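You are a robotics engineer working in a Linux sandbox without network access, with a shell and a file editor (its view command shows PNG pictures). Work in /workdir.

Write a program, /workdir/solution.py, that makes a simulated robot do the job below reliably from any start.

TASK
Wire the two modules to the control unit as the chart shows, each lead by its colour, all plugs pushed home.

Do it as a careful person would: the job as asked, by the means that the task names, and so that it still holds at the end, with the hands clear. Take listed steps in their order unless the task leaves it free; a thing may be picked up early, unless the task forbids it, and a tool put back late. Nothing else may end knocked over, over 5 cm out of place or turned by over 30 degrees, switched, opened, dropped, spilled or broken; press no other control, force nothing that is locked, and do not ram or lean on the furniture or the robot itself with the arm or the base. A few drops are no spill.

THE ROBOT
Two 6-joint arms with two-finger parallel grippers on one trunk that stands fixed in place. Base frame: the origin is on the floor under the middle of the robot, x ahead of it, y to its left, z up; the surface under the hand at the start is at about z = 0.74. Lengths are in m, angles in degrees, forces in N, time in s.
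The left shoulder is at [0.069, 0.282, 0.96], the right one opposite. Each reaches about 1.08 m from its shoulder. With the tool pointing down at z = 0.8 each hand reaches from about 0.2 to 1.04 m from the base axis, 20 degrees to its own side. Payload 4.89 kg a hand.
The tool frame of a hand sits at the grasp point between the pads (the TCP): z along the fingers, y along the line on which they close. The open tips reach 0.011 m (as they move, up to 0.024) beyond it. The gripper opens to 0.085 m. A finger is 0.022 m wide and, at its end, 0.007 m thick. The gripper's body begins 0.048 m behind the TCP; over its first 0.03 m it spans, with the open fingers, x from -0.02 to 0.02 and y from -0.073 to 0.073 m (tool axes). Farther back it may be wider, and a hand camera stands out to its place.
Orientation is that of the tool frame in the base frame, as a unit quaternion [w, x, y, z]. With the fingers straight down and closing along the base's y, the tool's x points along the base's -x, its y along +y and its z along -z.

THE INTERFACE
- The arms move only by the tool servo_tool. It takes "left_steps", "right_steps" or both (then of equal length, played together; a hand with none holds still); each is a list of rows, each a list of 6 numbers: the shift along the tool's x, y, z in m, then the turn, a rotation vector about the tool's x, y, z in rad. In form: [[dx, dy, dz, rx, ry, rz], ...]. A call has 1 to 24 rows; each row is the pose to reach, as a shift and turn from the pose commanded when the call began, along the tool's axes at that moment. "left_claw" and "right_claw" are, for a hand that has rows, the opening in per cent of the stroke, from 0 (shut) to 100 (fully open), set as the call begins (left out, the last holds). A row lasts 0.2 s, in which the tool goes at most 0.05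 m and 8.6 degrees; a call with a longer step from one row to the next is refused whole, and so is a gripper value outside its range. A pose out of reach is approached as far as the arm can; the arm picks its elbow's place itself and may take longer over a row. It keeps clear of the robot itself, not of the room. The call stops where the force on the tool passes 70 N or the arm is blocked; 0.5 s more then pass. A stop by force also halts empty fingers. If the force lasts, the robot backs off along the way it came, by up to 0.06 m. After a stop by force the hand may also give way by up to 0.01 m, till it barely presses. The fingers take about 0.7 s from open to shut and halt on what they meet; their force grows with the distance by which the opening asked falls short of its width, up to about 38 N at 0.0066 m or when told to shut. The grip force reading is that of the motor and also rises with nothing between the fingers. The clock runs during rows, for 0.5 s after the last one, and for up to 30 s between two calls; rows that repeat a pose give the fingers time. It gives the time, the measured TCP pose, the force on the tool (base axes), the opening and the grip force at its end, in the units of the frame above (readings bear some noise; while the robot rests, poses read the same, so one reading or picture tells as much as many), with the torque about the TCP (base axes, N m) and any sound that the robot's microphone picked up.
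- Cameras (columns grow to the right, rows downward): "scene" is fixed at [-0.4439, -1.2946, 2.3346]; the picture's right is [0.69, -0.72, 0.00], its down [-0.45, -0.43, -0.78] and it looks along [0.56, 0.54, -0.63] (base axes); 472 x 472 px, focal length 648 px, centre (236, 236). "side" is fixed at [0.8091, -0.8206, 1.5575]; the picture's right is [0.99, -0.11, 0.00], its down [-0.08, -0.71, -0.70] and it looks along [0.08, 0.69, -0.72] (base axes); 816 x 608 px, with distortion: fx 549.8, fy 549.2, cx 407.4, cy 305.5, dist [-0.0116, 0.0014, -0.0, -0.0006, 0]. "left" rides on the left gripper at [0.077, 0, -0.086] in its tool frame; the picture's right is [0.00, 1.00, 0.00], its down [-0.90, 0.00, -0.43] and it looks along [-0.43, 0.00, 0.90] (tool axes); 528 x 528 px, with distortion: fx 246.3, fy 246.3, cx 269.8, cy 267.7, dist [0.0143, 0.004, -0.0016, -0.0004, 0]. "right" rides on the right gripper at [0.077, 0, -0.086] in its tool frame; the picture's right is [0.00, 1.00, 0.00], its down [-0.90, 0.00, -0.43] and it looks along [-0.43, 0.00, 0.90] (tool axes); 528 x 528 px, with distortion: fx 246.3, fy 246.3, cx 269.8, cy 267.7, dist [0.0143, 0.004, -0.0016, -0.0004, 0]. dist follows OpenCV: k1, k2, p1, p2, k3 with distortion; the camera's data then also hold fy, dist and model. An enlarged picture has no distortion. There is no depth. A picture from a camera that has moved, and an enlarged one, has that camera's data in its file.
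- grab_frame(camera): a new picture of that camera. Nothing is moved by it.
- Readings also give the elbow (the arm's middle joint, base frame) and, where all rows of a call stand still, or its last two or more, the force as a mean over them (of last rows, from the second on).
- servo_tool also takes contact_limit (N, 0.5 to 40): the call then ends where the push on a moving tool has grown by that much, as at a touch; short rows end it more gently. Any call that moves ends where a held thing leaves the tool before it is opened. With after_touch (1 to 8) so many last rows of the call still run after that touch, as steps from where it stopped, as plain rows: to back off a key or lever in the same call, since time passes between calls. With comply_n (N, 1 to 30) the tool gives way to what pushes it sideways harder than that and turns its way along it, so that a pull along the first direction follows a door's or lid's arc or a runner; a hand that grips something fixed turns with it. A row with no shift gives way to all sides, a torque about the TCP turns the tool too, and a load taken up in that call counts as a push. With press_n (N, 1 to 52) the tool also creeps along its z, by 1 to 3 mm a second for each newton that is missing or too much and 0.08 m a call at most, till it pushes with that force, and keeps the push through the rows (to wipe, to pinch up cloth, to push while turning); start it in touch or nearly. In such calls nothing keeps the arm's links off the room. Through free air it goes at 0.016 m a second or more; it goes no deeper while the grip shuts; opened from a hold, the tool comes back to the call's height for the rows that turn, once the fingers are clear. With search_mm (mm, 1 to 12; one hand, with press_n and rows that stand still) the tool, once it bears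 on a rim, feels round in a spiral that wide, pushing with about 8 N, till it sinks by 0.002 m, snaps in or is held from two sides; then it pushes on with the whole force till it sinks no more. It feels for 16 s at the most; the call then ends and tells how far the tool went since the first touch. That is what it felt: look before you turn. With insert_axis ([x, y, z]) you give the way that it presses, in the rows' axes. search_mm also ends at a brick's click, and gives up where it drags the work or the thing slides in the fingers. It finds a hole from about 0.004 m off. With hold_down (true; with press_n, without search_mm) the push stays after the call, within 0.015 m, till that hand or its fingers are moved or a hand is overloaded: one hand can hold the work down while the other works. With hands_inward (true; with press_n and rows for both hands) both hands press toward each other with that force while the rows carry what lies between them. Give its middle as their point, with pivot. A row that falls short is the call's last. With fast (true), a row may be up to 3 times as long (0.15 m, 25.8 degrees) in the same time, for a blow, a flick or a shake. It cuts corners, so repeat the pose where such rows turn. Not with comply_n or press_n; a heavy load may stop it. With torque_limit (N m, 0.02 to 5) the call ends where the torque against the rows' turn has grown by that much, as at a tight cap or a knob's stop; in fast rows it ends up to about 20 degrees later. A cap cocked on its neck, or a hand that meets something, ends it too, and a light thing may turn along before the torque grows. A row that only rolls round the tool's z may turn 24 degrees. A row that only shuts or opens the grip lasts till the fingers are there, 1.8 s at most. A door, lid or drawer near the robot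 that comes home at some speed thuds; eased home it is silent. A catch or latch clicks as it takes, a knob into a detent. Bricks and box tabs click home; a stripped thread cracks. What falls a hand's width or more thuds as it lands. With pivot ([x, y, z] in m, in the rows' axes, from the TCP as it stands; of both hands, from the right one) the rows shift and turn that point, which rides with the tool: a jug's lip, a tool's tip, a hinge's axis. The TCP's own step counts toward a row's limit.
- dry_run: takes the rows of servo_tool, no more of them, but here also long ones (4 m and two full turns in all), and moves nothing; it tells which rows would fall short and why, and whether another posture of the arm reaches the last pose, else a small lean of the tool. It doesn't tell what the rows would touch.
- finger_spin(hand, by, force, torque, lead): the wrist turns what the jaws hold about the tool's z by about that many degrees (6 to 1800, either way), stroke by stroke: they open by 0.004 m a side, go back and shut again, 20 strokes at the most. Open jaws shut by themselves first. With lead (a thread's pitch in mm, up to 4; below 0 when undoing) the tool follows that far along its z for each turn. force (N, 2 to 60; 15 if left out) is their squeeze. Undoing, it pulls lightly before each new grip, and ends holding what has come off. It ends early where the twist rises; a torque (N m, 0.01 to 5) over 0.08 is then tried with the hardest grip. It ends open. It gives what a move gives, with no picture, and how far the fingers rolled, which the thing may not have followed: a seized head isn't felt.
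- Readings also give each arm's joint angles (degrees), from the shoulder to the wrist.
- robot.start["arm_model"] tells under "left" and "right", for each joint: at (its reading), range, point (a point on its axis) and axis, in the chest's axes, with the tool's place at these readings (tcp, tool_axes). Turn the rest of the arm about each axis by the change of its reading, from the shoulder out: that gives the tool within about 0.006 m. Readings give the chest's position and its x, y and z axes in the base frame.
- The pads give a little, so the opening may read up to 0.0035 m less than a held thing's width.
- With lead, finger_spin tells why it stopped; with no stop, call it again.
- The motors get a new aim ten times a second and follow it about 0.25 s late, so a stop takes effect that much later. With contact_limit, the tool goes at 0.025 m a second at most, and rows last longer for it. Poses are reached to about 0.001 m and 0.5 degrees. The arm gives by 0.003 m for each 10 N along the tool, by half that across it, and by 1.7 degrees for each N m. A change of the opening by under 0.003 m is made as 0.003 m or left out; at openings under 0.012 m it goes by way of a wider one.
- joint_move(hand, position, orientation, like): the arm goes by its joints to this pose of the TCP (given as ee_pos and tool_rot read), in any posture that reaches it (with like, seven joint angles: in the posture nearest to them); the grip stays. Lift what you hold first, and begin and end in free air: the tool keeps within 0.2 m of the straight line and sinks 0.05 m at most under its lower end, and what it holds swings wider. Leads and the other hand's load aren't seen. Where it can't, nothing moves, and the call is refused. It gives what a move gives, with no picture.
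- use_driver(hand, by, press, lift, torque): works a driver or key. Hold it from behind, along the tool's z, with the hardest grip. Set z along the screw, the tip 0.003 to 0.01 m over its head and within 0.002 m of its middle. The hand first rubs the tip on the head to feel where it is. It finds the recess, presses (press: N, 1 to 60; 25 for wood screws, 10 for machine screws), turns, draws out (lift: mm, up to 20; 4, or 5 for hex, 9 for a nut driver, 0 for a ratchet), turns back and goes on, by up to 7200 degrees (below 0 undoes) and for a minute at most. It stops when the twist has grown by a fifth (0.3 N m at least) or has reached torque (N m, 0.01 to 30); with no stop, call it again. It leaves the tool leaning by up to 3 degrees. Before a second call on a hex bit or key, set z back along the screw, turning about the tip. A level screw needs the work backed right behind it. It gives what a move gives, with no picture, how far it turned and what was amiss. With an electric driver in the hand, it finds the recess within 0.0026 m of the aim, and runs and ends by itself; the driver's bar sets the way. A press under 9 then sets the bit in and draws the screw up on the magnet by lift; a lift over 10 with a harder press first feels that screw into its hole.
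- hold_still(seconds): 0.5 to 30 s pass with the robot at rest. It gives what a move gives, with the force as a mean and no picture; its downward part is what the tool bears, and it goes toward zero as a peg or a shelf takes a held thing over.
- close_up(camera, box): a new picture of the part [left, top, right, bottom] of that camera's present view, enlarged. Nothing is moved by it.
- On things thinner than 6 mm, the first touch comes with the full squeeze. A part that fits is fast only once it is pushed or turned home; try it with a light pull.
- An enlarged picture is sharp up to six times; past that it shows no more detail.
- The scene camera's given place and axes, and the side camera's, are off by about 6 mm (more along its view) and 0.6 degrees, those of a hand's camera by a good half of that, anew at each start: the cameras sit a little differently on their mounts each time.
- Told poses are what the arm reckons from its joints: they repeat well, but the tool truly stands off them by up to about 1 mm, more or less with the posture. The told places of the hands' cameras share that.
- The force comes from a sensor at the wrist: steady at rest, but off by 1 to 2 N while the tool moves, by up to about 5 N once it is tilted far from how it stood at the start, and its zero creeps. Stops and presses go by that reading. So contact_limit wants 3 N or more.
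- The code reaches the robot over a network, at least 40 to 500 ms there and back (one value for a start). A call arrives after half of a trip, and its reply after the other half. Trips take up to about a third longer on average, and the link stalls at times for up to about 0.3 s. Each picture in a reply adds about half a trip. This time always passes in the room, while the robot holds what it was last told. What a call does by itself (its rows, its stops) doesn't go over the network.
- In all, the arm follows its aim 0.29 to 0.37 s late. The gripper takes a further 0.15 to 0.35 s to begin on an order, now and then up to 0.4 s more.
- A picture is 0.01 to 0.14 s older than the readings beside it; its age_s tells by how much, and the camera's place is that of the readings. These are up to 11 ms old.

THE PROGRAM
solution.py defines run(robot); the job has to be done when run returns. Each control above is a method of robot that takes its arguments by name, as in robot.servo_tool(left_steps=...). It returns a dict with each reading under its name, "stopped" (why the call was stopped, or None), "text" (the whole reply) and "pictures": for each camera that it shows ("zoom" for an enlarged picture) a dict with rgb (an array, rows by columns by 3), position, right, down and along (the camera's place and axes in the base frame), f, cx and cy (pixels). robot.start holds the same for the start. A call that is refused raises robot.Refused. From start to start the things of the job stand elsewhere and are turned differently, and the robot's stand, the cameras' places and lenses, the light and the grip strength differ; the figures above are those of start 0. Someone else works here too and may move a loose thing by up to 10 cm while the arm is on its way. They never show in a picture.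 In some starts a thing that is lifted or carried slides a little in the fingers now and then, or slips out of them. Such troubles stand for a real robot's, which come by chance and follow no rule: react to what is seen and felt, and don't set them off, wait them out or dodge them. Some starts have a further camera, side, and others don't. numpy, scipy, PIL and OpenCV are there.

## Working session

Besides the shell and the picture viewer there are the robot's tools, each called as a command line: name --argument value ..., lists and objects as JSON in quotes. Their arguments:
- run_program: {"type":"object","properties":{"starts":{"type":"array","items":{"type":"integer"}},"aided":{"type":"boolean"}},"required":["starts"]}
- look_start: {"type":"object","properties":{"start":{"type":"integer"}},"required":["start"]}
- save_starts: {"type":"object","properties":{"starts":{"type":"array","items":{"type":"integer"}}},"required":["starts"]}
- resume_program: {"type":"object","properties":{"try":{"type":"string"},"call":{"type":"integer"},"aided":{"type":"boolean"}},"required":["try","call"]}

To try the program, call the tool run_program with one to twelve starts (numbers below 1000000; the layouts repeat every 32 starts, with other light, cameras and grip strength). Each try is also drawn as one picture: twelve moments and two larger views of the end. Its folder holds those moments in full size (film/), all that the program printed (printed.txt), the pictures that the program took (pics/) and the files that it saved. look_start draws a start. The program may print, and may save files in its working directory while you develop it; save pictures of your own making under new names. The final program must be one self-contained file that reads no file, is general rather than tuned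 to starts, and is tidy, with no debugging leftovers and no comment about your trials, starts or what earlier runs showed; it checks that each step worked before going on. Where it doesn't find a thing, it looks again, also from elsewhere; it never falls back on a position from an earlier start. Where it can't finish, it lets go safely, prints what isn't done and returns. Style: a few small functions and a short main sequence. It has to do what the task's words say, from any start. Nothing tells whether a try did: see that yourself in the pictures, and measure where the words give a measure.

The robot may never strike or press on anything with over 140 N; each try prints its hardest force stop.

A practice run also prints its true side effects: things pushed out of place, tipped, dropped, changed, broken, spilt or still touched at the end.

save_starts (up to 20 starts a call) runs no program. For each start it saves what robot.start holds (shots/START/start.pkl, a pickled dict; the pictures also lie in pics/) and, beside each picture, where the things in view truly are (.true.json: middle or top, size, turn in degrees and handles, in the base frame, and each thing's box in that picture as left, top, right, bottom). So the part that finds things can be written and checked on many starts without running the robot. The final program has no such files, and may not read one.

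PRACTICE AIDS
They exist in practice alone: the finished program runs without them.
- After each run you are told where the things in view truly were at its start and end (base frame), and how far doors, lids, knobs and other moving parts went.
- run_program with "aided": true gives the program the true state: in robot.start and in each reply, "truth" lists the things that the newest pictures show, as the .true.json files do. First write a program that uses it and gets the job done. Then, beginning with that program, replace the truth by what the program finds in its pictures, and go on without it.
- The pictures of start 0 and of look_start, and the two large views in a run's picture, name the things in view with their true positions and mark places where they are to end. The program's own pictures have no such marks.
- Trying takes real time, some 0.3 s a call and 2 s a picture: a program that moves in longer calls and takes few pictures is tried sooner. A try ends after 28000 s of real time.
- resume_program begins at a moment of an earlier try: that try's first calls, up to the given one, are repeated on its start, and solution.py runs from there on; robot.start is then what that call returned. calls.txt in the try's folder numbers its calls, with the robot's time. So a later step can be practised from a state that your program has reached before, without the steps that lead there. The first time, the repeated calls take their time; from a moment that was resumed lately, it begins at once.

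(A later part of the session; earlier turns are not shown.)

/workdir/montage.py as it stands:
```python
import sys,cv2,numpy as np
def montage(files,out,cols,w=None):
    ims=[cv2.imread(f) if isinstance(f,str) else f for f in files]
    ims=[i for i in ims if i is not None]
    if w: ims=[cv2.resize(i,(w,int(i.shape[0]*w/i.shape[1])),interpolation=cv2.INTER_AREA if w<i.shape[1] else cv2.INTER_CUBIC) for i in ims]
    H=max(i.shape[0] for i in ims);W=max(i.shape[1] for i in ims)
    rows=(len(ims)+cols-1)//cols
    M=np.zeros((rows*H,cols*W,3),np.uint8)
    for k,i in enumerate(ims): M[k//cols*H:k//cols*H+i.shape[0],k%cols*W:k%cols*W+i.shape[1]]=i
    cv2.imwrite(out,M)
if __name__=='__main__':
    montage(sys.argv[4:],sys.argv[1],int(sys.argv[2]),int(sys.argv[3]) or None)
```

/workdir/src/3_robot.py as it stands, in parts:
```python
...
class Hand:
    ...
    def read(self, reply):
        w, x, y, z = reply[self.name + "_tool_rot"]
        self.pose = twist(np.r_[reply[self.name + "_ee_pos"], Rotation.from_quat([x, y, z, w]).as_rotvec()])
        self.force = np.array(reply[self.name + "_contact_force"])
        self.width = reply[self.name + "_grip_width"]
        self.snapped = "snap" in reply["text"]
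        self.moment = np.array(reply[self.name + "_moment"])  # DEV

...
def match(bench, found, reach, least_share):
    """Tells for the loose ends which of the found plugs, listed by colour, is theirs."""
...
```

```bash
cd /workdir && cat src/3_robot.py
```

```text
# ---------------------------------------------------------------- hands

class Hand:
    """An arm with its gripper and camera."""

    def __init__(self, robot, side):
        self.robot, self.side = robot, side
        self.name = "left" if side == LEFT else "right"
        self.shoulder = np.add(robot.start["chest position"], robot.start["arm_model"][self.name]["point"][0])
        self.mount_error = np.zeros(6)
        self.plug = None  # the held plug's pose in the tool frame
        self.other = None
        self.read(robot.start)
        self.camera = View(robot.start["pictures"][self.name], self.mount_error)
        self.mount = inverse(self.pose) @ self.camera.told

    def read(self, reply):
        w, x, y, z = reply[self.name + "_tool_rot"]
        self.pose = twist(np.r_[reply[self.name + "_ee_pos"], Rotation.from_quat([x, y, z, w]).as_rotvec()])
        self.force = np.array(reply[self.name + "_contact_force"])
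        self.width = reply[self.name + "_grip_width"]
        self.snapped = "snap" in reply["text"]
        self.moment = np.array(reply[self.name + "_moment"])  # DEV

    def play(self, rows, opening=None, **options):
        """One call of rows; tells why it was stopped, if it was."""
        options = {key: value for key, value in options.items() if value is not None}
        options[self.name + "_steps"] = [[float(value) for value in row] for row in rows]
        if opening is not None:
            options[self.name + "_claw"] = min(100.0, 100 * opening / STROKE)
        try:
            reply = self.robot.servo_tool(**options)
        except self.robot.Refused as refusal:
            raise Retry(f"a move was refused: {refusal}") from None
        self.read(reply)
        self.other.read(reply)
        if reply["stopped"]: note("   STOP", self.name, reply["stopped"][:60], self.force)  # DEV
        return reply["stopped"]

    def follow(self, path, opening=None, **options):
        """Plays a path of tool poses; tells why it was stopped, if it was."""
        for first in range(0, len(path), 24):
            here = inverse(self.pose)
            stopped = self.play([untwist(here @ frame) for frame in path[first:first + 24]], opening, **options)
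            if stopped:
                return stopped
        return None

    def move(self, *goals, opening=None, step=0.045, **options):
        """Goes through these tool poses in free air, and back again if something holds the hand."""
        path = [self.pose]
        for goal in goals:
            path += poses_between(path[-1], goal, step)
        stopped = self.follow(path[1:], opening, **options)
        if "force" in (stopped or "") or np.linalg.norm(self.force) > 15:
            reached = int(np.argmin([np.linalg.norm(frame - self.pose) for frame in path]))
            note("   CAUGHT", self.name, self.force, reached, len(path))  # DEV
            self.follow(path[reached::-1])
            raise Caught(f"the {self.name} hand was caught on its way")
        if stopped or np.linalg.norm(self.pose[:3, 3] - path[-1][:3, 3]) > 0.008:
            raise Retry(stopped or f"the {self.name} arm fell short of its goal")

    def feel_to(self, goal):
        """Goes slowly to a pose nearby, and no further than to a touch."""
        if self.follow(poses_between(self.pose, goal, 0.01), contact_limit=4):
            self.shift([0, 0, 0.001])

    def shift(self, offset, **options):
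        """Shifts the commanded pose by an offset in base axes; tells why it was stopped, if it was."""
        count = int(np.linalg.norm(offset) / 0.02) + 1
        local = self.pose[:3, :3].T @ offset
        return self.play([np.r_[local * min(1, (k + 1) / count), 0, 0, 0] for k in range(count + 1)], **options)

    def travel(self, goal, opening=None):
        """Goes to a pose over the top of everything on the bench, unless it is close by."""
        way = untwist(inverse(self.pose) @ goal)
        if apart(self.pose, goal) < 0.04 and np.linalg.norm(way[3:]) < 0.4:
            if np.abs(way).max() > 0.003:
                self.move(goal, opening=opening)
            return
        up = [placed(frame, [*frame[:2, 3], max(frame[2, 3], TRAVEL_HEIGHT)]) for frame in (self.pose, goal)]
        if self.pose[2, 3] < TRAVEL_HEIGHT - 0.03 and opening is not None and opening > self.width + 0.02:
            self.move(up[0])
        self.move(*up, goal, opening=opening)

    def go(self, goal, opening=None):
        """Travels to a pose after the other hand has made room."""
        self.make_room(goal)
        self.travel(goal, opening)

    def make_room(self, goal):
        if self.other.plug is None and self.side * (goal[1, 3] - self.other.pose[1, 3]) < 0.45:
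            self.other.park()

    def grip(self, opening):
        self.play([np.zeros(6)] * 3, opening)

    def park(self):
        self.travel(tool_down((0.55, 0.5 * self.side, BENCH + 0.27)))

    def look(self, point=None, radius=0.0):
        """A picture: the whole one, or enlarged to a radius round a point."""
        if point is None:
            picture = self.robot.grab_frame(camera=self.name)["pictures"][self.name]
        else:
            to_camera = inverse(self.pose @ self.mount @ twist(self.mount_error))
            size = len(self.camera.rgb)
            half = np.clip(self.camera.lens["f"] * radius / max(apply(to_camera, point)[2], 0.05), size / 12, size / 2)
            middle = np.clip(self.camera.pixels(point, to_camera), half, size - half)
            box = [float(value) for value in (*(middle - half), *(middle + half))]
            picture = self.robot.close_up(camera=self.name, box=box)["pictures"]["zoom"]
        return View(picture, self.mount_error, [apply(self.pose, part) for part in gripper_parts(self.width)])

    def aimed_at(self, point, distance, yaw, tilt):
        """The tool pose that has a point at that distance, a little above the middle of the picture."""
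        tool = tool_down(yaw=yaw, tilt=tilt)
        return placed(tool, point - apply(tool @ self.mount, [0, -0.15 * distance, distance]))

    def reaches(self, tool):
        """Whether the arm takes that pose with a bent elbow and with room at the wrist."""
        wrist = apply(tool, [0, 0, -0.242]) - self.shoulder
        offset = 0.134  # of the wrist from the plane of the arm
        pan = np.arctan2(wrist[1], wrist[0]) + self.side * np.arcsin(offset / max(np.hypot(*wrist[:2]), offset))
        forearm_end = wrist - 0.1 * unit(np.cross(tool[:3, 2], [-np.sin(pan), np.cos(pan), 0]))
        return forearm_end @ forearm_end < 0.803 ** 2 + offset ** 2 and abs(tool_yaw(tool) - np.degrees(pan)) < 160


def tool_yaw(tool):
    return np.degrees(np.arctan2(-tool[0, 1], tool[1, 1]))


def poses_between(start, goal, step):
    """Tool poses from start to goal; the wrist turns the way that keeps clear of its end stops."""
    yaws = tool_yaw(start), tool_yaw(goal)
    first, last = (pose(yaw=-yaw) @ placed(frame, 0) for yaw, frame in zip(yaws, (start, goal)))
    lean, shift = untwist(inverse(first) @ last), goal[:3, 3] - start[:3, 3]
    turn = abs(yaws[1] - yaws[0]) + np.degrees(np.linalg.norm(lean))
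    count = int(np.ceil(max(np.linalg.norm(shift) / step, turn / 7.5, 1e-6)))
    return [pose(start[:3, 3] + t * shift, yaws[0] + t * (yaws[1] - yaws[0])) @ first @ twist(t * lean)
            for t in np.arange(1, count + 1) / count]


def gripper_points(opening):
    """Points on the outside of the gripper, in the tool frame; the first eight are the fingertips'."""
    sections = [(FINGER_TIP, 0.011, opening / 2), (FINGER_TIP, 0.011, opening / 2 + 0.0075),
                (0.004, 0.011, opening / 2 + 0.011), (-0.012, 0.014, opening / 2 + 0.019),
                (-0.028, 0.018, opening / 2 + 0.036), (-0.055, 0.02, 0.068), (-0.075, 0.022, 0.07),
                (-0.085, 0.04, 0.045)]
    parts = [grid((-x, x), (-y, y), [z]) for z, x, y in sections]
    camera = grid((0.06, 0.11), (-0.022, 0.022), (-0.075, -0.12))
    socket_block = grid([-0.065], (-0.025, 0.025), (-0.08, -0.14))
    return np.concatenate(parts + [camera, socket_block])


def gripper_parts(opening):
    """The corners of the gripper's pads, links and body, as they hide things from its camera."""
    inner, tip = opening / 2 - 0.001, FINGER_TIP - 0.012 * (opening / STROKE) ** 3
    pad = np.r_[grid((-0.012, 0.011), (inner, inner + 0.01), [tip]),
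                grid((-0.012, 0.012), (inner, inner + 0.016), [tip - 0.04])]
    links = np.r_[grid((-0.02, 0.012), (inner - 0.003, inner + 0.025), [tip - 0.035]),
                  grid((-0.03, 0.018), (0.015, 0.075), [-0.055])]
    body = grid((-0.03, 0.01), (-0.06, 0.06), (-0.048, -0.07))
    return [pad, links, pad * [1, -1, 1], links * [1, -1, 1], body]


# ---------------------------------------------------------------- the bench

class End:
    """One end of a lead: where its plug was seen or is sought, and the socket that it goes to."""

    def __init__(self, colour, side, box, socket):
        self.colour, self.side, self.box, self.socket = colour, side, box, socket
        self.pose = self.other = self.hand = None
        self.seen = self.home = False
        self.layer = 0  # the higher, the later it was laid over other leads

    def __str__(self):
        return f"{self.colour} plug for {self.box} {self.socket}"

    @property
    def loose(self):
        return not self.home and self.hand is None

    @property
    def held(self):
        """The plug's pose in the fingers of its hand."""
        return self.hand.pose @ self.hand.plug

    def swap(self, twin):
        """Exchanges the plugs that are meant by two ends."""
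        self.pose, self.layer, twin.pose, twin.layer = twin.pose, twin.layer, self.pose, self.layer

    def seat(self, box):
        """The plug's pose when it is home in a box with that pose."""
        return box @ pose((-BODY[0], LABELS[self.box][self.socket][0], SOCKET_HEIGHT))


class Bench:
    """The hands and what they have seen."""

    def __init__(self, robot):
        self.hands = {side: Hand(robot, side) for side in (LEFT, RIGHT)}
        self.hands[LEFT].other, self.hands[RIGHT].other = self.hands[RIGHT], self.hands[LEFT]
        self.boxes, self.overviews, self.edge, self.leads = {}, {}, None, []
        self.moved = set()  # the boxes that may no longer stand where they were seen
        for colour, left, right in CHART:
            ends = End(colour, LEFT, *left), End(colour, RIGHT, *right)
            ends[0].other, ends[1].other = ends[1], ends[0]
            self.leads.append(ends)
        self.ends = [end for lead in self.leads for end in lead]

    @property
    def middle(self):
        return (self.boxes["A"][1, 3] + self.boxes["B"][1, 3]) / 2

    @property
    def wired(self):
        return [lead for lead in self.leads if all(end.home for end in lead)]

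    def seat(self, end):
        return end.seat(self.boxes[end.box])

    def free_hands(self, near):
        """The empty hands, the one on the side of that pose first."""
        hands = [hand for hand in self.hands.values() if hand.plug is None]
        return sorted(hands, key=lambda hand: -hand.side * (near[1, 3] - self.middle))

    def lying(self, but=None):
        """The loose plugs whose places are known."""
        return [end for end in self.ends if end.loose and end.seen and end is not but]

    def face(self, low, high):
        """The x of the foremost face between two values of y, or else of the nearest box."""
        gaps = {name: max(box[1, 3] - 0.1 - max(low, high), min(low, high) - box[1, 3] - 0.1, 0)
                for name, box in self.boxes.items()}
        return min(self.corners(name)[:, 0].min() for name in gaps if gaps[name] == min(gaps.values()))

    def corners(self, name, margin=0.0):
        depth, width, height = BOX_SIZE[name]
        return apply(self.boxes[name], grid((-margin, depth), (-width / 2 - margin, width / 2 + margin), (0, height)))

    def gap(self, points):
        """The least distance of these points from the boxes."""
        def from_box(name):
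            depth, width, height = BOX_SIZE[name]
            from_middle = apply(inverse(self.boxes[name]), points) - [depth / 2, 0, 0]
            beyond = np.abs(from_middle) - [depth / 2, width / 2, height]
            return np.linalg.norm(np.maximum(beyond, 0), axis=1).min()

        return min(from_box(name) for name in self.boxes)

    def outside_bow(self, lead, places):
        """How far these places (x, y) lie outside the bow that a lead makes between its sockets."""
        left, right = (self.seat(end)[:2, 3] for end in lead)
        middle, half = (left + right) / 2, (left - right) / 2
        depth = np.sqrt(max(2 * (LENGTH[lead[0].colour] / np.pi) ** 2 - half @ half, 1e-4))
        angles = np.linspace(0, np.pi, 60)[:, None]
        bow = middle + np.cos(angles) * half - np.sin(angles) * [depth, 0]
        inside = np.hypot(np.minimum(places[:, 0] - middle[0], 0) / depth, (places[:, 1] - middle[1]) / half[1]) < 1
        return np.linalg.norm(places[:, None] - bow, axis=-1).min(1) * np.where(inside, -1, 1)


def search_box(boxes, view, name):
    """A box's pose in a view, or None. It has to stand in a row with the known boxes, as the modules look alike."""
    def in_row(box):
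        return all(0.17 < (known[1, 3] - box[1, 3]) / (row.index(name) - row.index(other)) < 0.43
                   for other, known in boxes.items() if other != name)

    row = list(LABELS)
    box, share = best_of(fit_box(view, name, guess) for guess in list(filter(in_row, box_guesses(view, name)))[:4])
    if share < 0.8: note("  search_box", name, None if box is None else show(box), round(share, 2))  # DEV
    return box if share > 0.35 else None


def find_boxes(bench):
    """Finds the three boxes, then looks at them from several sides to calibrate the cameras."""
    boxes, sightings = bench.boxes, []
    boxes.clear()
    for side, module in ((LEFT, "A"), (RIGHT, "B")):
        hand = bench.hands[side]
        hand.mount_error[:] = 0
        for x, y in product((0.85, 0.75, 0.95), (0.12, 0.25, 0.0)):
            hand.go(hand.aimed_at((x, side * y, BENCH + 0.06), 0.33, 0, 25), STROKE)
            view = hand.look()
            if "unit" not in boxes and (box := search_box(boxes, view, "unit")) is not None:
                boxes["unit"] = box
            if "unit" in boxes and (box := search_box(boxes, view, module)) is not None:
                boxes[module] = box
                break
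        else:
            raise Retry(f"module {module} or the control unit wasn't found")
        for name, yaw, tilt in ((module, 35, 30), (module, 0, 10), (module, -35, 30), ("unit", -15 * side, 30)):
            middle = apply(boxes[name], (0, 0, 0.065))
            hand.go(hand.aimed_at(middle, 0.26, heading(boxes[name]) + yaw, tilt))
            view = hand.look(middle, 0.12)
            if (box := search_box(boxes, view, name)) is not None:
                boxes[name] = box
                sightings.append((view, name, box))
    shares = calibrate(boxes, sightings, [hand.mount_error for hand in bench.hands.values()])
    note("calibrated", np.round(shares, 2), {n: show(b) for n, b in bench.boxes.items()}, [np.round(h.mount_error * 1000, 1) for h in bench.hands.values()])  # DEV
    if sum(share > 0.15 for share in shares) < 7:
        raise Retry("the views of the boxes don't agree")
    for end in bench.ends:
        x, y = (0.03, 0.44 * SHORT_LEADS[end.colour]) if end.colour in SHORT_LEADS else (-0.12, 0.29 * end.side)
        end.pose = pose((bench.face(-1, 1) + x, bench.middle + y, BENCH))


def find_box_again(bench, name):
    """Looks for a box that may have moved, from further off."""
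    old = bench.boxes[name]
    for hand, yaw in product(bench.free_hands(old)[:1], (0, 25, -25)):
        hand.go(hand.aimed_at(apply(old, (0, 0, 0.06)), 0.3, yaw, 25), STROKE)
        if (box := search_box(bench.boxes, hand.look(), name)) is not None:
            note("  found again", name, show(inverse(old) @ box))  # DEV
            bench.boxes[name] = placed(box, (*box[:2, 3], BENCH))
            return


def find_edge(view, y):
    """The x of the bench's front edge: where the dark floor ends."""
    xs = np.arange(0.5, 0.72, 0.002)
    pixels = view.pixels(grid(xs, y + np.linspace(-0.1, 0.1, 21), [BENCH]))
    level = np.median(view.colours(pixels).mean(-1).reshape(len(xs), -1), axis=1)
    return xs[np.nan_to_num(level[3:] - level[:-3]).argmax() + 2]


def plugs_in(bench, view, colour, around, reach):
    """The loose plugs of a colour that a view shows within reach of a point."""
    hidden = [bench.corners(name, 0.002) for name in bench.boxes]
    hidden += [apply(bench.seat(end), grid((-0.022, 0.015), (-0.01, 0.01), (-0.009, 0.009)))
               for end in bench.ends if end.home and end.colour == colour]
    front = bench.edge + 0.002 if colour == "black" else bench.edge - 0.02
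    area = ((max(front, around[0] - reach), min(bench.face(-1, 1) + 0.28, around[0] + reach)),
            (max(bench.middle - 0.7, around[1] - reach), min(bench.middle + 0.7, around[1] + reach)))
    return spot_plugs(view, colour, area, hidden)


def match(bench, found, reach, least_share):
    """Tells for the loose ends which of the found plugs, listed by colour, is theirs."""
    matches = {}
    for colour, plugs in found.items():
        ends = [end for end in bench.ends if end.colour == colour and end.loose]
        plugs = [(plug, share) for plug, share in plugs if share > least_share]
        costs = np.reshape([np.sqrt(apart(end.pose, plug)) - 0.6 * share if apart(end.pose, plug) < reach else 9
                            for end in ends for plug, share in plugs], (len(ends), len(plugs)))
        matches.update({ends[row]: plugs[column][0] for row, column in zip(*linear_sum_assignment(costs))
                        if costs[row, column] < 9})
    return matches


def survey(bench, wanted):
    """Looks over the bench, from more and more places, till these ends are seen. Returns those that weren't."""
    spots = [(hand, pose((bench.face(-1, 1) - x, bench.middle + side * y, BENCH)))
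             for side, hand in bench.hands.items() if hand.plug is None
             for x, y in ((0.08, 0.27), (-0.06, 0.48), (0.05, 0.03), (0.17, 0.48), (0.19, 0.15))]
    found = {end.colour: [] for end in bench.ends if end.loose}
    missing, matches, looked = [end for end in wanted if end.loose], {}, []
    while missing and spots:
        spots.sort(key=lambda spot: min(apart(spot[1], end.pose) for end in missing))
        hand, spot = spots.pop(0)
        hand.go(hand.aimed_at(spot[:3, 3], 0.32, 0, 0), STROKE)
        view = hand.look()
        if hand not in looked:
            bench.overviews[hand.side] = view
        looked.append(hand)
        bench.edge = bench.edge or find_edge(view, spot[1, 3])
        for colour, plugs in found.items():
            plugs = sorted(plugs + plugs_in(bench, view, colour, spot[:3, 3], 0.32), key=lambda plug: -plug[1])
            found[colour] = [(plug, share) for k, (plug, share) in enumerate(plugs)
                             if all(apart(plug, better) > 0.02 for better, _ in plugs[:k])]
        matches = match(bench, found, 0.22 + 0.03 * len(looked), max(0.45, 0.65 - 0.05 * len(looked)))
        missing = [end for end in wanted if end.loose and end not in matches]
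    if missing:
        matches = match(bench, found, 2, 0.45)
    for end, plug in matches.items():
        end.pose, end.seen = plug, True
    note("survey", len(looked), [str(e) for e in missing], {c: [(show(p), round(s, 2)) for p, s in f] for c, f in found.items() if f})  # DEV
    return [end for end in wanted if end.loose and end not in matches]
```

```bash
cd /workdir && cat src/1_base.py; cat tmp/short.py; cat tmp/odd.py; cat tmp/brief.py; cat tmp/sheet.py
```

```text
"""Wires two battery modules to their control unit as the chart on the bench shows.

The hand cameras find the boxes by their socket labels and the plugs by their colour.
The long leads are first laid out of the way, then the leads are plugged in, one by one.
"""
from itertools import product

import cv2
import numpy as np
from scipy.ndimage import map_coordinates
from scipy.optimize import least_squares, linear_sum_assignment
from scipy.spatial import KDTree
from scipy.spatial.transform import Rotation

LEFT, RIGHT = 1, -1

# The chart: each lead's colour and the sockets of its left and right end.
CHART = [("red", ("A", "+"), ("unit", "+")),
         ("black", ("unit", "-"), ("B", "-")),
         ("orange", ("A", "-"), ("B", "+")),
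         ("blue", ("A", "OUT"), ("B", "IN")),
         ("blue", ("A", "IN"), ("unit", "LINK"))]
SHORT_LEADS = {"red": LEFT, "black": RIGHT}  # and the side of the boxes on which they are sought first

# A box's frame: the origin on the bench under the middle of its face, x into the box, y to the left.
BENCH = 0.74
MODULE = {"IN": (0.0683, "blue"), "OUT": (0.02277, "blue"), "+": (-0.02277, "red"), "-": (-0.0683, "black")}
UNIT = {"+": (0.0506, "red"), "LINK": (0.0, "blue"), "-": (-0.0506, "black")}
LABELS = {"A": MODULE, "unit": UNIT, "B": MODULE}
BOX_SIZE = {"A": (0.2, 0.203, 0.093), "unit": (0.2, 0.172, 0.093), "B": (0.2, 0.203, 0.093)}
SOCKET_HEIGHT = 0.0422
FRONT_LABEL = np.array([[0, 0, 0.057], [0, 0.01722, 0], [0, 0, 0.02783]])  # middle and half sides
TOP_LABEL = np.array([[0.0212, 0, 0.093], [0, 0.01722, 0], [0.0152, 0, 0]])

# A plug's frame: the origin in the middle of its body, x along its nose.
BODY = np.array([0.015, 0.0085, 0.008])  # half sizes
ON_ITS_SIDE = BODY[[0, 2, 1]]
NARROW = 0.0163  # a grip under this width holds a plug on its side
ROUNDING = 0.0022
BOOT = np.array([[-0.015, 0.005], [-0.025, 0.0031]])  # place and radius of its two ends
NOSE = {"blue": 0.013, "red": 0.010, "orange": 0.010, "black": 0.010}
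CABLE = 0.006
LENGTH = {"blue": 0.572, "orange": 0.572, "red": 0.35, "black": 0.35}  # from plug to plug

# The gripper.
FINGER_TIP, FINGER_HALF_WIDTH, STROKE = 0.0237, 0.011, 0.0853
PINCH = 0.022  # the opening round a cable
ROOM = 0.0125  # what a finger's middle keeps from the axis of a plug beside it
GUARD = 10  # the force at which a hand that carries a lead stops
TRAVEL_HEIGHT = BENCH + 0.165


class Retry(Exception):
    """A step didn't work and may be tried again."""


class Caught(Retry):
    """A hand met resistance on its way and has gone back."""


# ---------------------------------------------------------------- poses (4 x 4 matrices)

def pose(position=(0, 0, 0), yaw=0.0, pitch=0.0, roll=0.0):
    result = np.eye(4)
    result[:3, :3] = Rotation.from_euler("ZYX", [yaw, pitch, roll], degrees=True).as_matrix()
    result[:3, 3] = position
    return result


def twist(vector):
    """The pose of a shift and a rotation vector."""
    result = pose(vector[:3])
    result[:3, :3] = Rotation.from_rotvec(vector[3:]).as_matrix()
    return result


def untwist(frame):
    return np.r_[frame[:3, 3], Rotation.from_matrix(frame[:3, :3]).as_rotvec()]


def inverse(frame):
    return np.linalg.inv(frame)


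def apply(frame, points):
    return np.asarray(points) @ frame[:3, :3].T + frame[:3, 3]


def placed(frame, position):
    result = frame.copy()
    result[:3, 3] = position
    return result


def tool_down(position=(0, 0, 0), yaw=0.0, tilt=0.0):
    """A tool that points down and leans its fingers by tilt toward yaw, with its camera behind."""
    return pose(position, yaw, 180 - tilt)


def raised(frame, height):
    return pose((0, 0, height)) @ frame


def heading(frame):
    return bearings(frame[:2, 0])


def apart(a, b):
    """The level distance between two poses."""
    return np.linalg.norm(a[:2, 3] - b[:2, 3])


def unit(vectors):
    return vectors / np.linalg.norm(vectors, axis=-1, keepdims=True)


def directions(degrees):
    return np.stack([np.cos(np.radians(degrees)), np.sin(np.radians(degrees))], -1)


def bearings(vectors):
    return np.degrees(np.arctan2(vectors[..., 1], vectors[..., 0]))


def grid(*axes):
    return np.array(list(product(*axes)), float)


# the whole pictures taken while a short lead is wired (dev runs): colour run...
import sys,glob,cv2,re,os;sys.path.insert(0,'/workdir')
from montage import montage
colour=sys.argv[1]; ims=[]
for run in sys.argv[2:]:
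    lines=open(run+'/log.txt').read().split('\n'); on=False; row=[]
    for l in lines:
        if ' == ' in l: on=colour in l and 'move_out' not in l
        if 'orange plug for A' in l and '== connect' in l: break
        m=re.match(r'#(\d+) survey',l)
        if on and m and os.path.exists('%s/calls/%03d.jpg'%(run,int(m[1]))): row.append(int(m[1]))
    for k in row[1:4]:
        im=cv2.resize(cv2.imread('%s/calls/%03d.jpg'%(run,k))[0:400,64:464],(200,200),interpolation=cv2.INTER_AREA); cv2.putText(im,run.split('start')[1]+' #%d'%k,(5,16),0,0.5,(0,255,255),1); ims.append(im)
    ims+=[0*ims[-1]]*(-len(ims)%3)
montage(ims,'/workdir/tmp/m.png',9,200)
# anomalies of runs: stops, retries, unsnapped pushes, high forces
import sys,re,subprocess
for run in sys.argv[1:]:
    out=subprocess.run(['python3','/workdir/tmp/brief.py',run+'/log.txt'],capture_output=True,text=True).stdout.split('\n')
    print('=====',run); head=''
    for k,l in enumerate(out[1:]):
        odd=False
        if ' == ' in l: head=l; odd=not l.endswith(' 0')
        elif l.strip().startswith('push'):
            f=[int(x) for x in re.findall(r':(-?\d+),',l)]; odd=not l.endswith('!') or max(f)>33
        elif re.search('CAUGHT|HEARD|pinched|draw_out|untwist|pull_in|taut False|search_box',l): odd=True
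        elif 'STOP' in l: odd='taut' not in out[k+2]
        elif l and not l.startswith('#'): odd=True
        elif 'gripped' in l: w=float(l.split()[3]); odd=not(0.0163<w<0.0176 or w>0.029)
        elif 'is_home' in l:
            m=re.search(r'\[(-?[0-9.]+) .*\] ([0-9.]+)',l); odd=float(m.group(1))<-1.5 or float(m.group(2))<0.38
        if odd:
            if head and head!=l: print(head)
            head=''; print(l[:190])
import sys,re
for f in sys.argv[1:]:
    print('=====',f); out=[];push=[]
    for l in open(f):
        l=l.rstrip()
        m=re.match(r'#(\d+)\s+push (\S+) \[\s*(\S+)\s+(\S+)\s+(\S+)\s*\](.*)',l)
        if m:
            mo=re.findall(r'-?\d+\.\d*',m[6])
            push.append('%s:%.0f,%.0f,%.0f%s'%(m[2],-float(m[3]),float(m[4]),float(m[5]),'!' if 'True' in m[6] else '(%.0f,%.0f)'%(100*float(mo[1]),100*float(mo[2])))); continue
        if push: print('      push',' '.join(push)); push=[]
        if re.search(r'calibrated|survey \d \[\]|lined up',l): continue
        m=re.search(r'examine .*\] \[([\d.]+)\]$',l)
        if m and float(m[1])>.75 and l.count('|')==1: continue
        print(re.sub(r' plug for| width.*','',l)[:170])
# montage of a run's own pictures: run cols size lo hi
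import sys;sys.path.insert(0,'/workdir')
from montage import montage
import glob,cv2
run,cols,size,lo,hi=sys.argv[1],*map(int,sys.argv[2:6])
fs=sorted([f for f in glob.glob(run+'/pics/*.png') if lo<=int(f.split('/')[-1].split('_')[0])<=hi],key=lambda p:int(p.split('/')[-1].split('_')[0]))
if len(sys.argv)>6: fs=[f for f in fs if sys.argv[6] in f.split('/')[-1]]
ims=[]
for f in fs:
    im=cv2.resize(cv2.imread(f),(size,size),interpolation=cv2.INTER_AREA); cv2.putText(im,f.split('/')[-1][:-4],(5,16),0,0.55,(0,255,255),2); ims.append(im)
montage(ims,'/workdir/tmp/m.png',cols,size)
```

```bash
cd /workdir && python3 tmp/odd.py runs/026_start* | cut -c1-170; python3 tmp/short.py red runs/026_start*
```

```text
===== runs/026_start32
#189 == connect black B - 0
#203    STOP right stopped in row 2 (right hand): the force on the tool changed [ 0.4 -0.8  0.9]
      push 9.0:17,-2,6(1,5)
      push 10.7:22,0,2(7,-4)
      push 11.4:22,-2,3(8,-2)
the black B - doesn't enter its socket
the right arm fell short of its goal
#238 == connect black B - 1
===== runs/026_start34
#125 == connect red A + 0
#133    STOP left stopped in row 4 (left hand): the force on the tool changed  [-1.2 -0.5  1. ]
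#209 == connect black B - 0
      push 6.0:4,-1,-0(-2,1) 6.0:16,-2,1(-12,1) 6.1:25,-3,2(-14,3) 4.8:28,-4,0(-25,2) 1.2:27,-6,-1(-27,-1) -1.9:27,-7,-0(-29,-6) -7.1:19,-5,-1(-31,2)
#240   is_home black B - [-3.6 -0.0 -0.0|0 0 -0] 0.05 true <-9.5 75.2 -33.2 tilt 87>
#242   is_home black B - [-3.3 -0.0 -0.0|0 0 -0] 0.06 true <-9.3 75.5 -32.4 tilt 87>
#244   is_home black B - [-3.3 0.0 -0.0|0 -0 0] 0.08 true <-9.1 74.7 -32.9 tilt 87>
the black B - isn't in its socket
#244 == connect black B - 1
===== runs/026_start39
===== runs/026_start44
#146 == connect black unit - 0
#159    STOP right stopped in row 2 (right hand): the force on the tool changed [-0.2  0.2  1.5]
#159    CAUGHT right [-0.2  0.2  1.5] 2 3
#189 == connect black B - 0
#200   gripped right 0.0221 off [0.1 0.3 0.2|0 0 -0] [-0.3  0.3  0.3] yaw 0 tilt 15 tips 8.9
the fingers didn't close squarely on the black B -
#202    STOP right stopped in row 1 (right hand): the force on the tool changed [0.  0.7 2. ]
#202    CAUGHT right [0.  0.7 2. ] 1 2
#205    STOP right stopped in row 2 (right hand): the force on the tool changed [-0.2  0.4  0.8]
#208 == connect black B - 1
#273 == take_first_blue_lead blue A OUT 0
#306   taut False slack 0.129 went 0.0497 [-0.6 -1.   0.5] [-0.6  0.6 -1. ]
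the two blue plugs were of different leads
#319 == take_first_blue_lead blue A OUT 1
===== runs/026_start46
#122 == connect red A + 0
#130    STOP left stopped in row 4 (left hand): the force on the tool changed  [0.  0.  0.7]
===== runs/026_start51
#102 == connect red A + 0
#113   gripped left 0.0221 off [0.1 -0.1 0.5|0 0 0] [0.6 0.5 0.4] yaw 0 tilt 15 tips 9.7
the fingers didn't close squarely on the red A +
#116    STOP left stopped in row 1 (left hand): the force on the tool changed  [ 0.3 -0.8  0.4]
#119 == connect red A + 1
#145 == connect black unit - 0
#154    STOP right stopped in row 1 (right hand): the force on the tool changed [-0.1  0.9  1.9]
#154    CAUGHT right [-0.1  0.9  1.9] 1 2
#184 == connect black B - 0
the black B - isn't where it was
#193 == connect black B - 1
#202   gripped right 0.0192 off [0.3 0.1 0.3|0 -0 -0] [ 0.  -0.8  0.3] yaw 0 tilt 15 tips 10.9
the black B - isn't seen in the fingers
#211    STOP right stopped in row 2 (right hand): the force on the tool changed [-0.6 -0.2  0.7]
#214 == connect black B - 2
===== runs/026_start52
#124 == connect red A + 0
#133   gripped left 0.0189 off [-0.7 -0.1 -1.8|-0 -0 -0] [0.8 0.9 3.1] yaw 0 tilt 15 tips 8.9
      push 3.9:-0,1,0(5,-4) 1.5:3,0,1(-12,2) 0.3:7,2,2(-1,-2) -0.3:15,2,3(-21,-6) -0.3:24,3,4(-28,-7) -0.3:30,3,5(-20,-8) -1.2:35,2,6(3,-9) -3.1:39,1,6(-15,-9) -6.2:36,0,
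#158   is_home red A + [-4.9 0.0 0.2|-0 -0 0] 0.07 true <-6.8 -10.5 -6.0 tilt 105>
#160   is_home red A + [-4.5 -0.1 0.0|0 -0 -0] 0.06 true <-6.9 -10.6 -6.2 tilt 105>
#162   is_home red A + [-3.8 -2.0 -0.4|-2 -0 -1] 0.08 true <-6.5 -10.8 -5.9 tilt 105>
the red A + isn't in its socket
#162 == connect red A + 1
no hand could get at the red A +
#167 == connect red A + 2
no hand could get at the red A +
#171 == connect red A + 3
#178   pinched 0.0032 [0.2 0.3 0.1|0 0 0]
#181   draw_out red A + [794.1 169.2 740.0|14 0 0] [-0.062 -0.042] [0.786 0.142]
no hand could get at the red A +
#441 == connect red A + 0
no hand could get at the red A +
#452 == connect red A + 1
#462   pinched 0.008 [0.6 -0.7 -0.7|0 -0 -0]
#463    STOP left stopped in row 3 (left hand): the force on the tool changed  [ 3.8 -3.3  0.1]
#463    CAUGHT left [ 3.8 -3.3  0.1] 2 5
the left hand was caught on its way
#466    STOP left stopped in row 1 (left hand): the force on the tool changed  [-4.8  1.1 -2.3]
#466    CAUGHT left [-4.8  1.1 -2.3] 0 3
the left hand was caught on its way
#467 == connect red A + 2
#478   pinched 0.0039 [0.0 -0.4 0.2|0 -0 -0]
#479    STOP left stopped in row 2 (left hand): the force on the tool changed  [ 5.5 -3.7  1. ]
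#479    CAUGHT left [ 5.5 -3.7  1. ] 1 5
the left hand was caught on its way
#482   draw_out red A + [774.1 149.2 740.0|32 0 0] [-0.106  0.057] [0.712 0.218]
#492    STOP left stopped in row 5 (left hand): the force on the tool changed  [-0.2  0.1  2.5]
#494   pinched 0.0 [0.0 0.2 -4.1|-0 -0 0]
#497   draw_out red A + [710.3 116.5 740.0|42 0 0] [-0.009 -0.059] [0.779 0.135]
#508   pinched 0.0037 [0.1 -0.1 0.0|-0 0 -0]
#509    STOP left stopped in row 1 (left hand): the force on the tool changed  [ 5.7 -2.5  0.6]
#509    CAUGHT left [ 5.7 -2.5  0.6] 0 5
the left hand was caught on its way
#512   draw_out red A + [771.9 148.8 740.0|34 0 0] [-0.108  0.053] [0.706 0.218]
#524   search_box A [817.4 211.6 737.4|-2 0 0] 0.08
box A isn't where it was
#530 == connect orange A - 0
#534   is_home orange A - [-2.3 0.2 0.7|-0 -1 1] 0.97 true <-2.3 -2.0 0.2 tilt 91>
      push 2.3:5,0,2(0,-2) 1.6:14,1,3(-5,-6) 1.3:19,1,4(13,0) 0.5:27,1,4(-8,7) -2.6:25,-2,3(8,16) -2.7:34,-2,2(-23,17) -3.4:41,-2,2(-11,20) -7.5:38,-2,1(1,18) -9.0:41,-2,
#564 == park 0
Not done: the red A + isn't home.
===== runs/026_start60
#102 == connect red A + 0
#111   gripped left 0.0232 off [0.5 0.5 0.1|-0 -0 0] [ 0.4 -1.6  0.1] yaw 0 tilt 15 tips 8.9
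the fingers didn't close squarely on the red A +
#114    STOP left stopped in row 1 (left hand): the force on the tool changed  [ 0.2 -0.9 -0.4]
#117 == connect red A + 1
#126   gripped left 0.018 off [-0.4 -0.4 -1.4|-0 0 0] [0.  0.3 2.1] yaw 0 tilt 15 tips 8.4
#252 == take_first_blue_lead blue A OUT 0
#296    STOP right stopped in row 2 (right hand): the force on the tool changed [-0.2  0.3  2.2]
#309    STOP right stopped in row 6 (right hand): the force on the tool changed [1.  1.1 3.3]
#311   pinched 0.0 [-0.5 0.5 -5.6|-0 -0 -0]
#312    STOP right stopped in row 2 (right hand): the force on the tool changed [ 1.3 -4.4  2.4]
#312    CAUGHT right [ 1.3 -4.4  2.4] 1 5
the right hand was caught on its way
#315   draw_out blue B IN [799.1 -93.4 740.0|-139 0 0] [-0.023  0.118] [ 0.75 -0.06]
#326   pinched 0.004 [-0.2 -0.1 0.2|0 0 -0]
#327    STOP right stopped in row 3 (right hand): the force on the tool changed [ 2.7 -4.1  1.6]
#327    CAUGHT right [ 2.7 -4.1  1.6] 2 5
the right hand was caught on its way
#330   draw_out blue B IN [797.3 -116.8 740.0|-132 0 0] [-0.032  0.1  ] [ 0.739 -0.08 ]
===== runs/026_start61
===== runs/026_start62
#106 == connect red A + 0
#114   pinched 0.004 [-0.4 -0.1 -0.2|0 0 -0]
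#117   draw_out red A + [725.0 119.0 740.0|43 0 0] [-0.083 -0.035] [0.712 0.122]
no hand could get at the red A +
#120 == connect red A + 1
#161 == connect black unit - 0
#175    STOP right stopped in row 2 (right hand): the force on the tool changed [0.2 0.4 1. ]
===== runs/026_start63
#102 == connect red A + 0
#110    STOP left stopped in row 4 (left hand): the force on the tool changed  [-0.1  0.3  0.7]
#112   gripped left 0.0192 off [-1.8 0.5 -3.4|0 -0 0] [-0.3  0.2  2.4] yaw 180 tilt 15 tips 10.8
#115    STOP left stopped in row 1 (left hand): the force on the tool changed  [-0.2 -1.1  1.1]
#201 == connect black B - 0
#212   pinched 0.0085 [-0.3 -0.2 0.1|-0 0 -0]
#215   draw_out black B - [731.0 -79.5 740.0|25 0 0] [-0.013 -0.027] [ 0.743 -0.092]
===== runs/026_start95
#45 == move_out blue unit LINK 0
#57    STOP right stopped in row 2 (right hand): the force on the tool changed [0.3 0.4 0.2]
#67 == connect red unit + 0
      push 6.9:10,2,3(2,2) 5.3:17,4,4(0,3) 4.2:20,3,4(-1,3) 1.0:21,4,4(2,3) -4.1:16,4,3(11,1)
#105   is_home red unit + [-2.0 -0.5 -0.0|1 -1 -0] 0.93 true <-2.3 -0.4 -0.3 tilt 90>
#116 == connect red A + 0
#124    STOP left stopped in row 4 (left hand): the force on the tool changed  [ 0.1 -0.5  0.7]
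#126    STOP left stopped in row 2 (left hand): the held thing left the tool;  [ 0.3 -0.3 -0.7]
#126   gripped left 0.0 off [-0.7 0.7 -5.1|-1 -0 0] [ 0.3 -0.3 -0.7] yaw 0 tilt 15 tips 16.6
#134   pinched 0.003 [0.1 -0.1 0.6|0 -0 -0]
#137   draw_out red A + [668.7 129.7 740.0|93 0 0] [ 0.002 -0.03 ] [0.69  0.257]
the fingers didn't close squarely on the red A +
#140 == connect red A + 1
#226 == connect black B - 0
#235   gripped right 0.0133 off [0.4 -0.9 -0.2|-0 -0 -0] [0. 0. 1.] yaw 0 tilt 15 tips 7.2
the fingers didn't close squarely on the black B -
#238    STOP right stopped in row 1 (right hand): the force on the tool changed [0.2 0.2 0. ]
#241 == connect black B - 1
```

View /workdir/tmp/m.png

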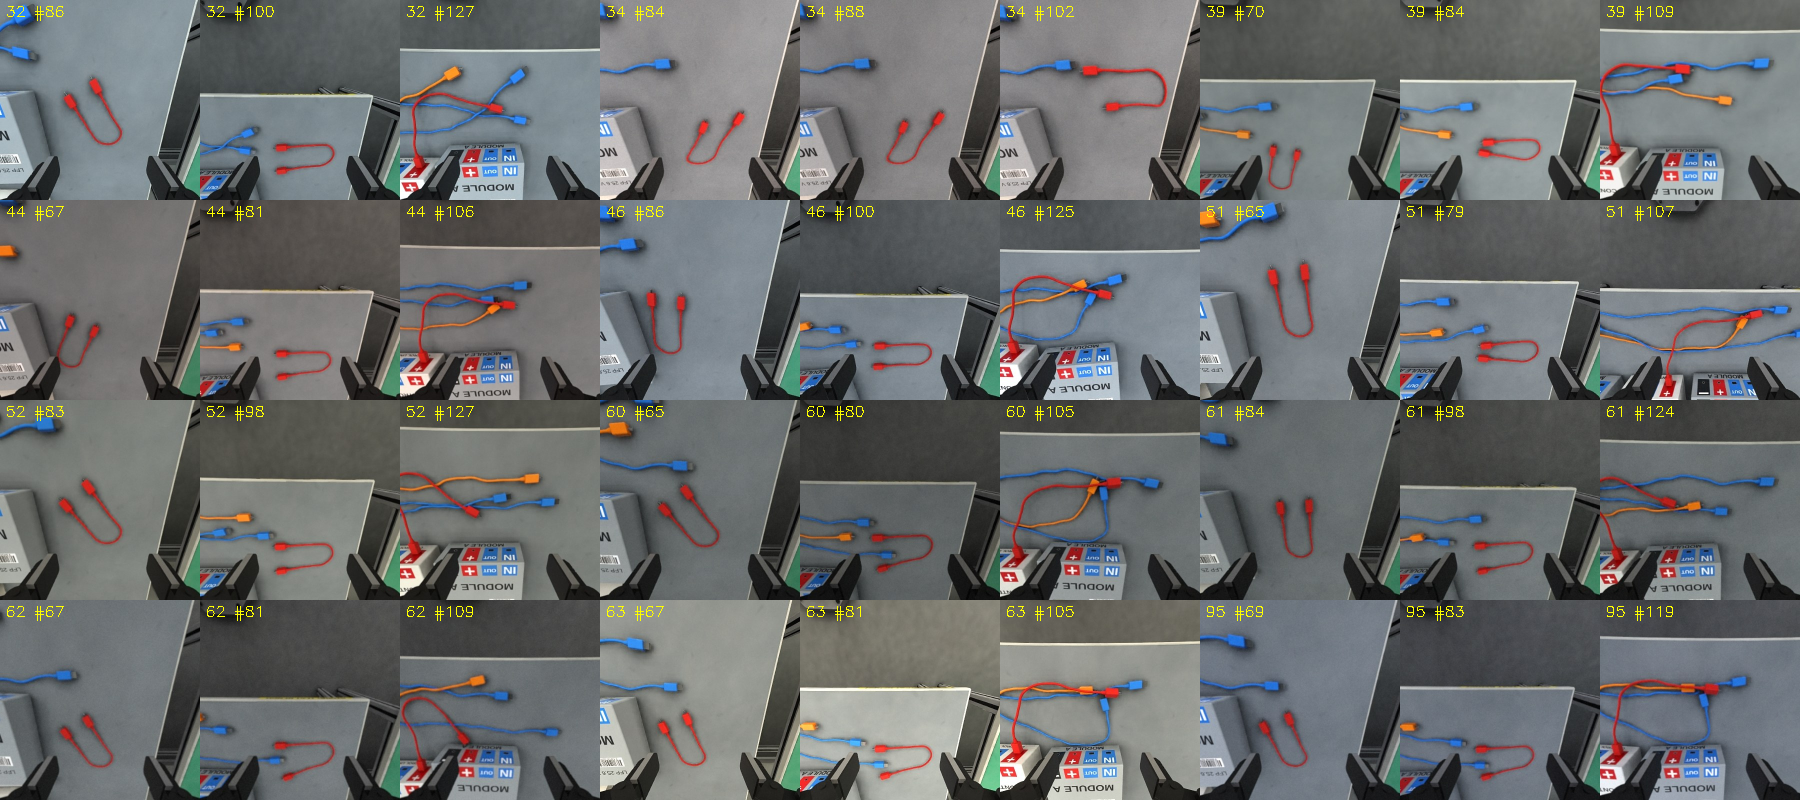

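```bash
cd /workdir && ls -d runs/01[5-9]* runs/02[0-3]* | tr '\n' ' '; for r in runs/01[5-9]*; do [ -f $r/log.txt ] && echo -n "$r "; done; python3 tmp/short.py red runs/019_start*
```

```text
runs/015_start64 runs/015_start66 runs/015_start70 runs/015_start71 runs/015_start72 runs/015_start73 runs/015_start74 runs/015_start75 runs/015_start76 runs/015_start77 runs/015_start78 runs/015_start79 runs/016_start16 runs/016_start17 runs/016_start18 runs/016_start19 runs/016_start20 runs/016_start21 runs/016_start22 runs/016_start23 runs/016_start24 runs/016_start25 runs/016_start26 runs/016_start27 runs/017_start18 runs/017_start19 runs/017_start20 runs/017_start22 runs/017_start24 runs/017_start50 runs/017_start52 runs/017_start76 runs/018_start100 runs/018_start101 runs/018_start102 runs/018_start103 runs/018_start104 runs/018_start105 runs/018_start19 runs/018_start76 runs/018_start96 runs/018_start97 runs/018_start98 runs/018_start99 runs/019_start106 runs/019_start107 runs/019_start108 runs/019_start109 runs/019_start110 runs/019_start111 runs/019_start112 runs/019_start113 runs/019_start117 runs/019_start119 runs/019_start121 runs/019_start122 runs/020_start114 runs/020_start115 runs/020_start116 runs/020_start118 runs/020_start120 runs/020_start123 runs/020_start128 runs/020_start129 runs/020_start28 runs/020_start29 runs/020_start30 runs/020_start31 runs/023_start127 runs/023_start159 runs/023_start191 runs/023_start223 runs/023_start63 runs/023_start95 runs/015_start64 runs/015_start66 runs/015_start70 runs/015_start71 runs/015_start72 runs/015_start73 runs/015_start74 runs/015_start75 runs/015_start76 runs/015_start77 runs/015_start78 runs/015_start79 runs/017_start18 runs/017_start19 runs/017_start20 runs/017_start22 runs/017_start24 runs/017_start50 runs/017_start52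 runs/017_start76 runs/018_start100 runs/018_start101 runs/018_start102 runs/018_start103 runs/018_start104 runs/018_start105 runs/018_start19 runs/018_start76 runs/018_start96 runs/018_start97 runs/018_start98 runs/018_start99 runs/019_start106 runs/019_start107 runs/019_start108 runs/019_start109 runs/019_start110 runs/019_start111 runs/019_start112 runs/019_start113 runs/019_start117 runs/019_start119 runs/019_start121 runs/019_start122 
```

View /workdir/tmp/m.png

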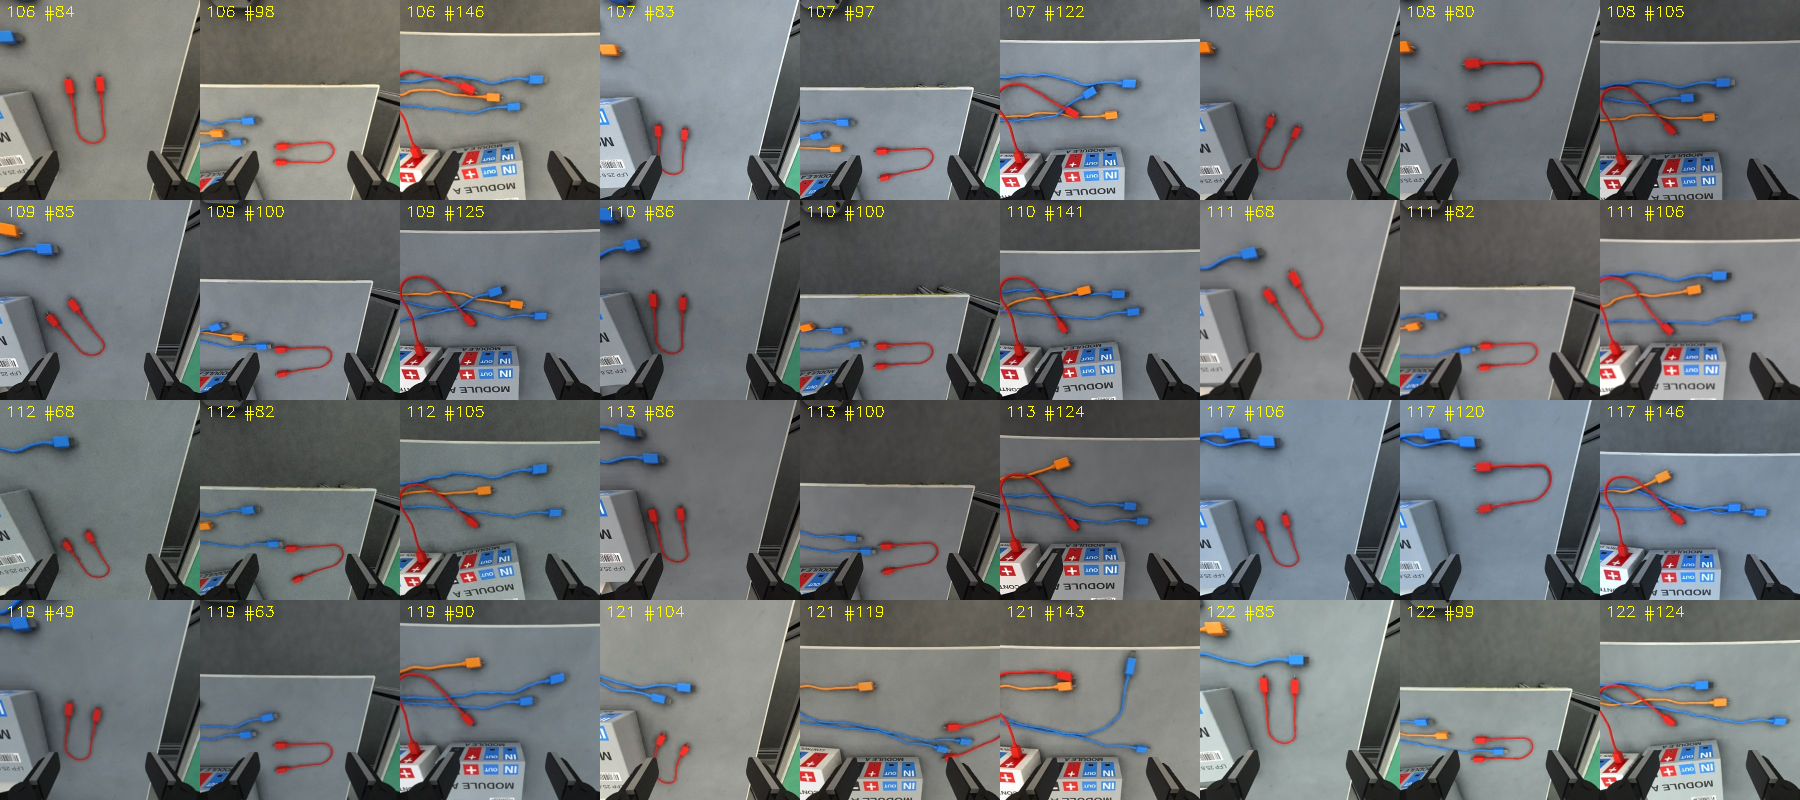

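```bash
cd /workdir && cat > tmp/short2.py <<'E'
# all whole pictures while a short lead is wired (dev runs): colour run...
import sys,glob,cv2,re,os;sys.path.insert(0,'/workdir')
from montage import montage
ims=[]
for arg in sys.argv[1:]:
    run,colour=arg.split(':')
    lines=open(run+'/log.txt').read().split('\n'); on=False; row=[]
    for l in lines:
        if ' == ' in l: on=colour in l and 'move_out' not in l
        if 'orange plug for A' in l and '== connect' in l: break
        m=re.match(r'#(\d+) survey',l)
        if on and m and os.path.exists('%s/calls/%03d.jpg'%(run,int(m[1]))): row.append(int(m[1]))
    n=0
    for k in sorted(set(row))[:6]:
        im=cv2.resize(cv2.imread('%s/calls/%03d.jpg'%(run,k))[0:440,44:484],(230,230),interpolation=cv2.INTER_AREA); cv2.putText(im,run[5:]+' #%d'%k,(5,16),0,0.5,(0,255,255),1); ims.append(im)
    ims+=[0*ims[-1]]*(-len(ims)%6)
montage(ims,'/workdir/tmp/m.png',6,230)
E
python3 tmp/short2.py runs/025_start2:red runs/025_start7:black runs/025_start20:black runs/025_start29:black runs/025_start30:black runs/025_start31:black; cp tmp/m.png tmp/m1.png; python3 tmp/short2.py runs/026_start34:red runs/026_start39:black runs/026_start52:black runs/026_start61:black runs/026_start62:black runs/026_start63:black runs/026_start95:black; cp tmp/m.png tmp/m2.png
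```

```text
(no output)
```

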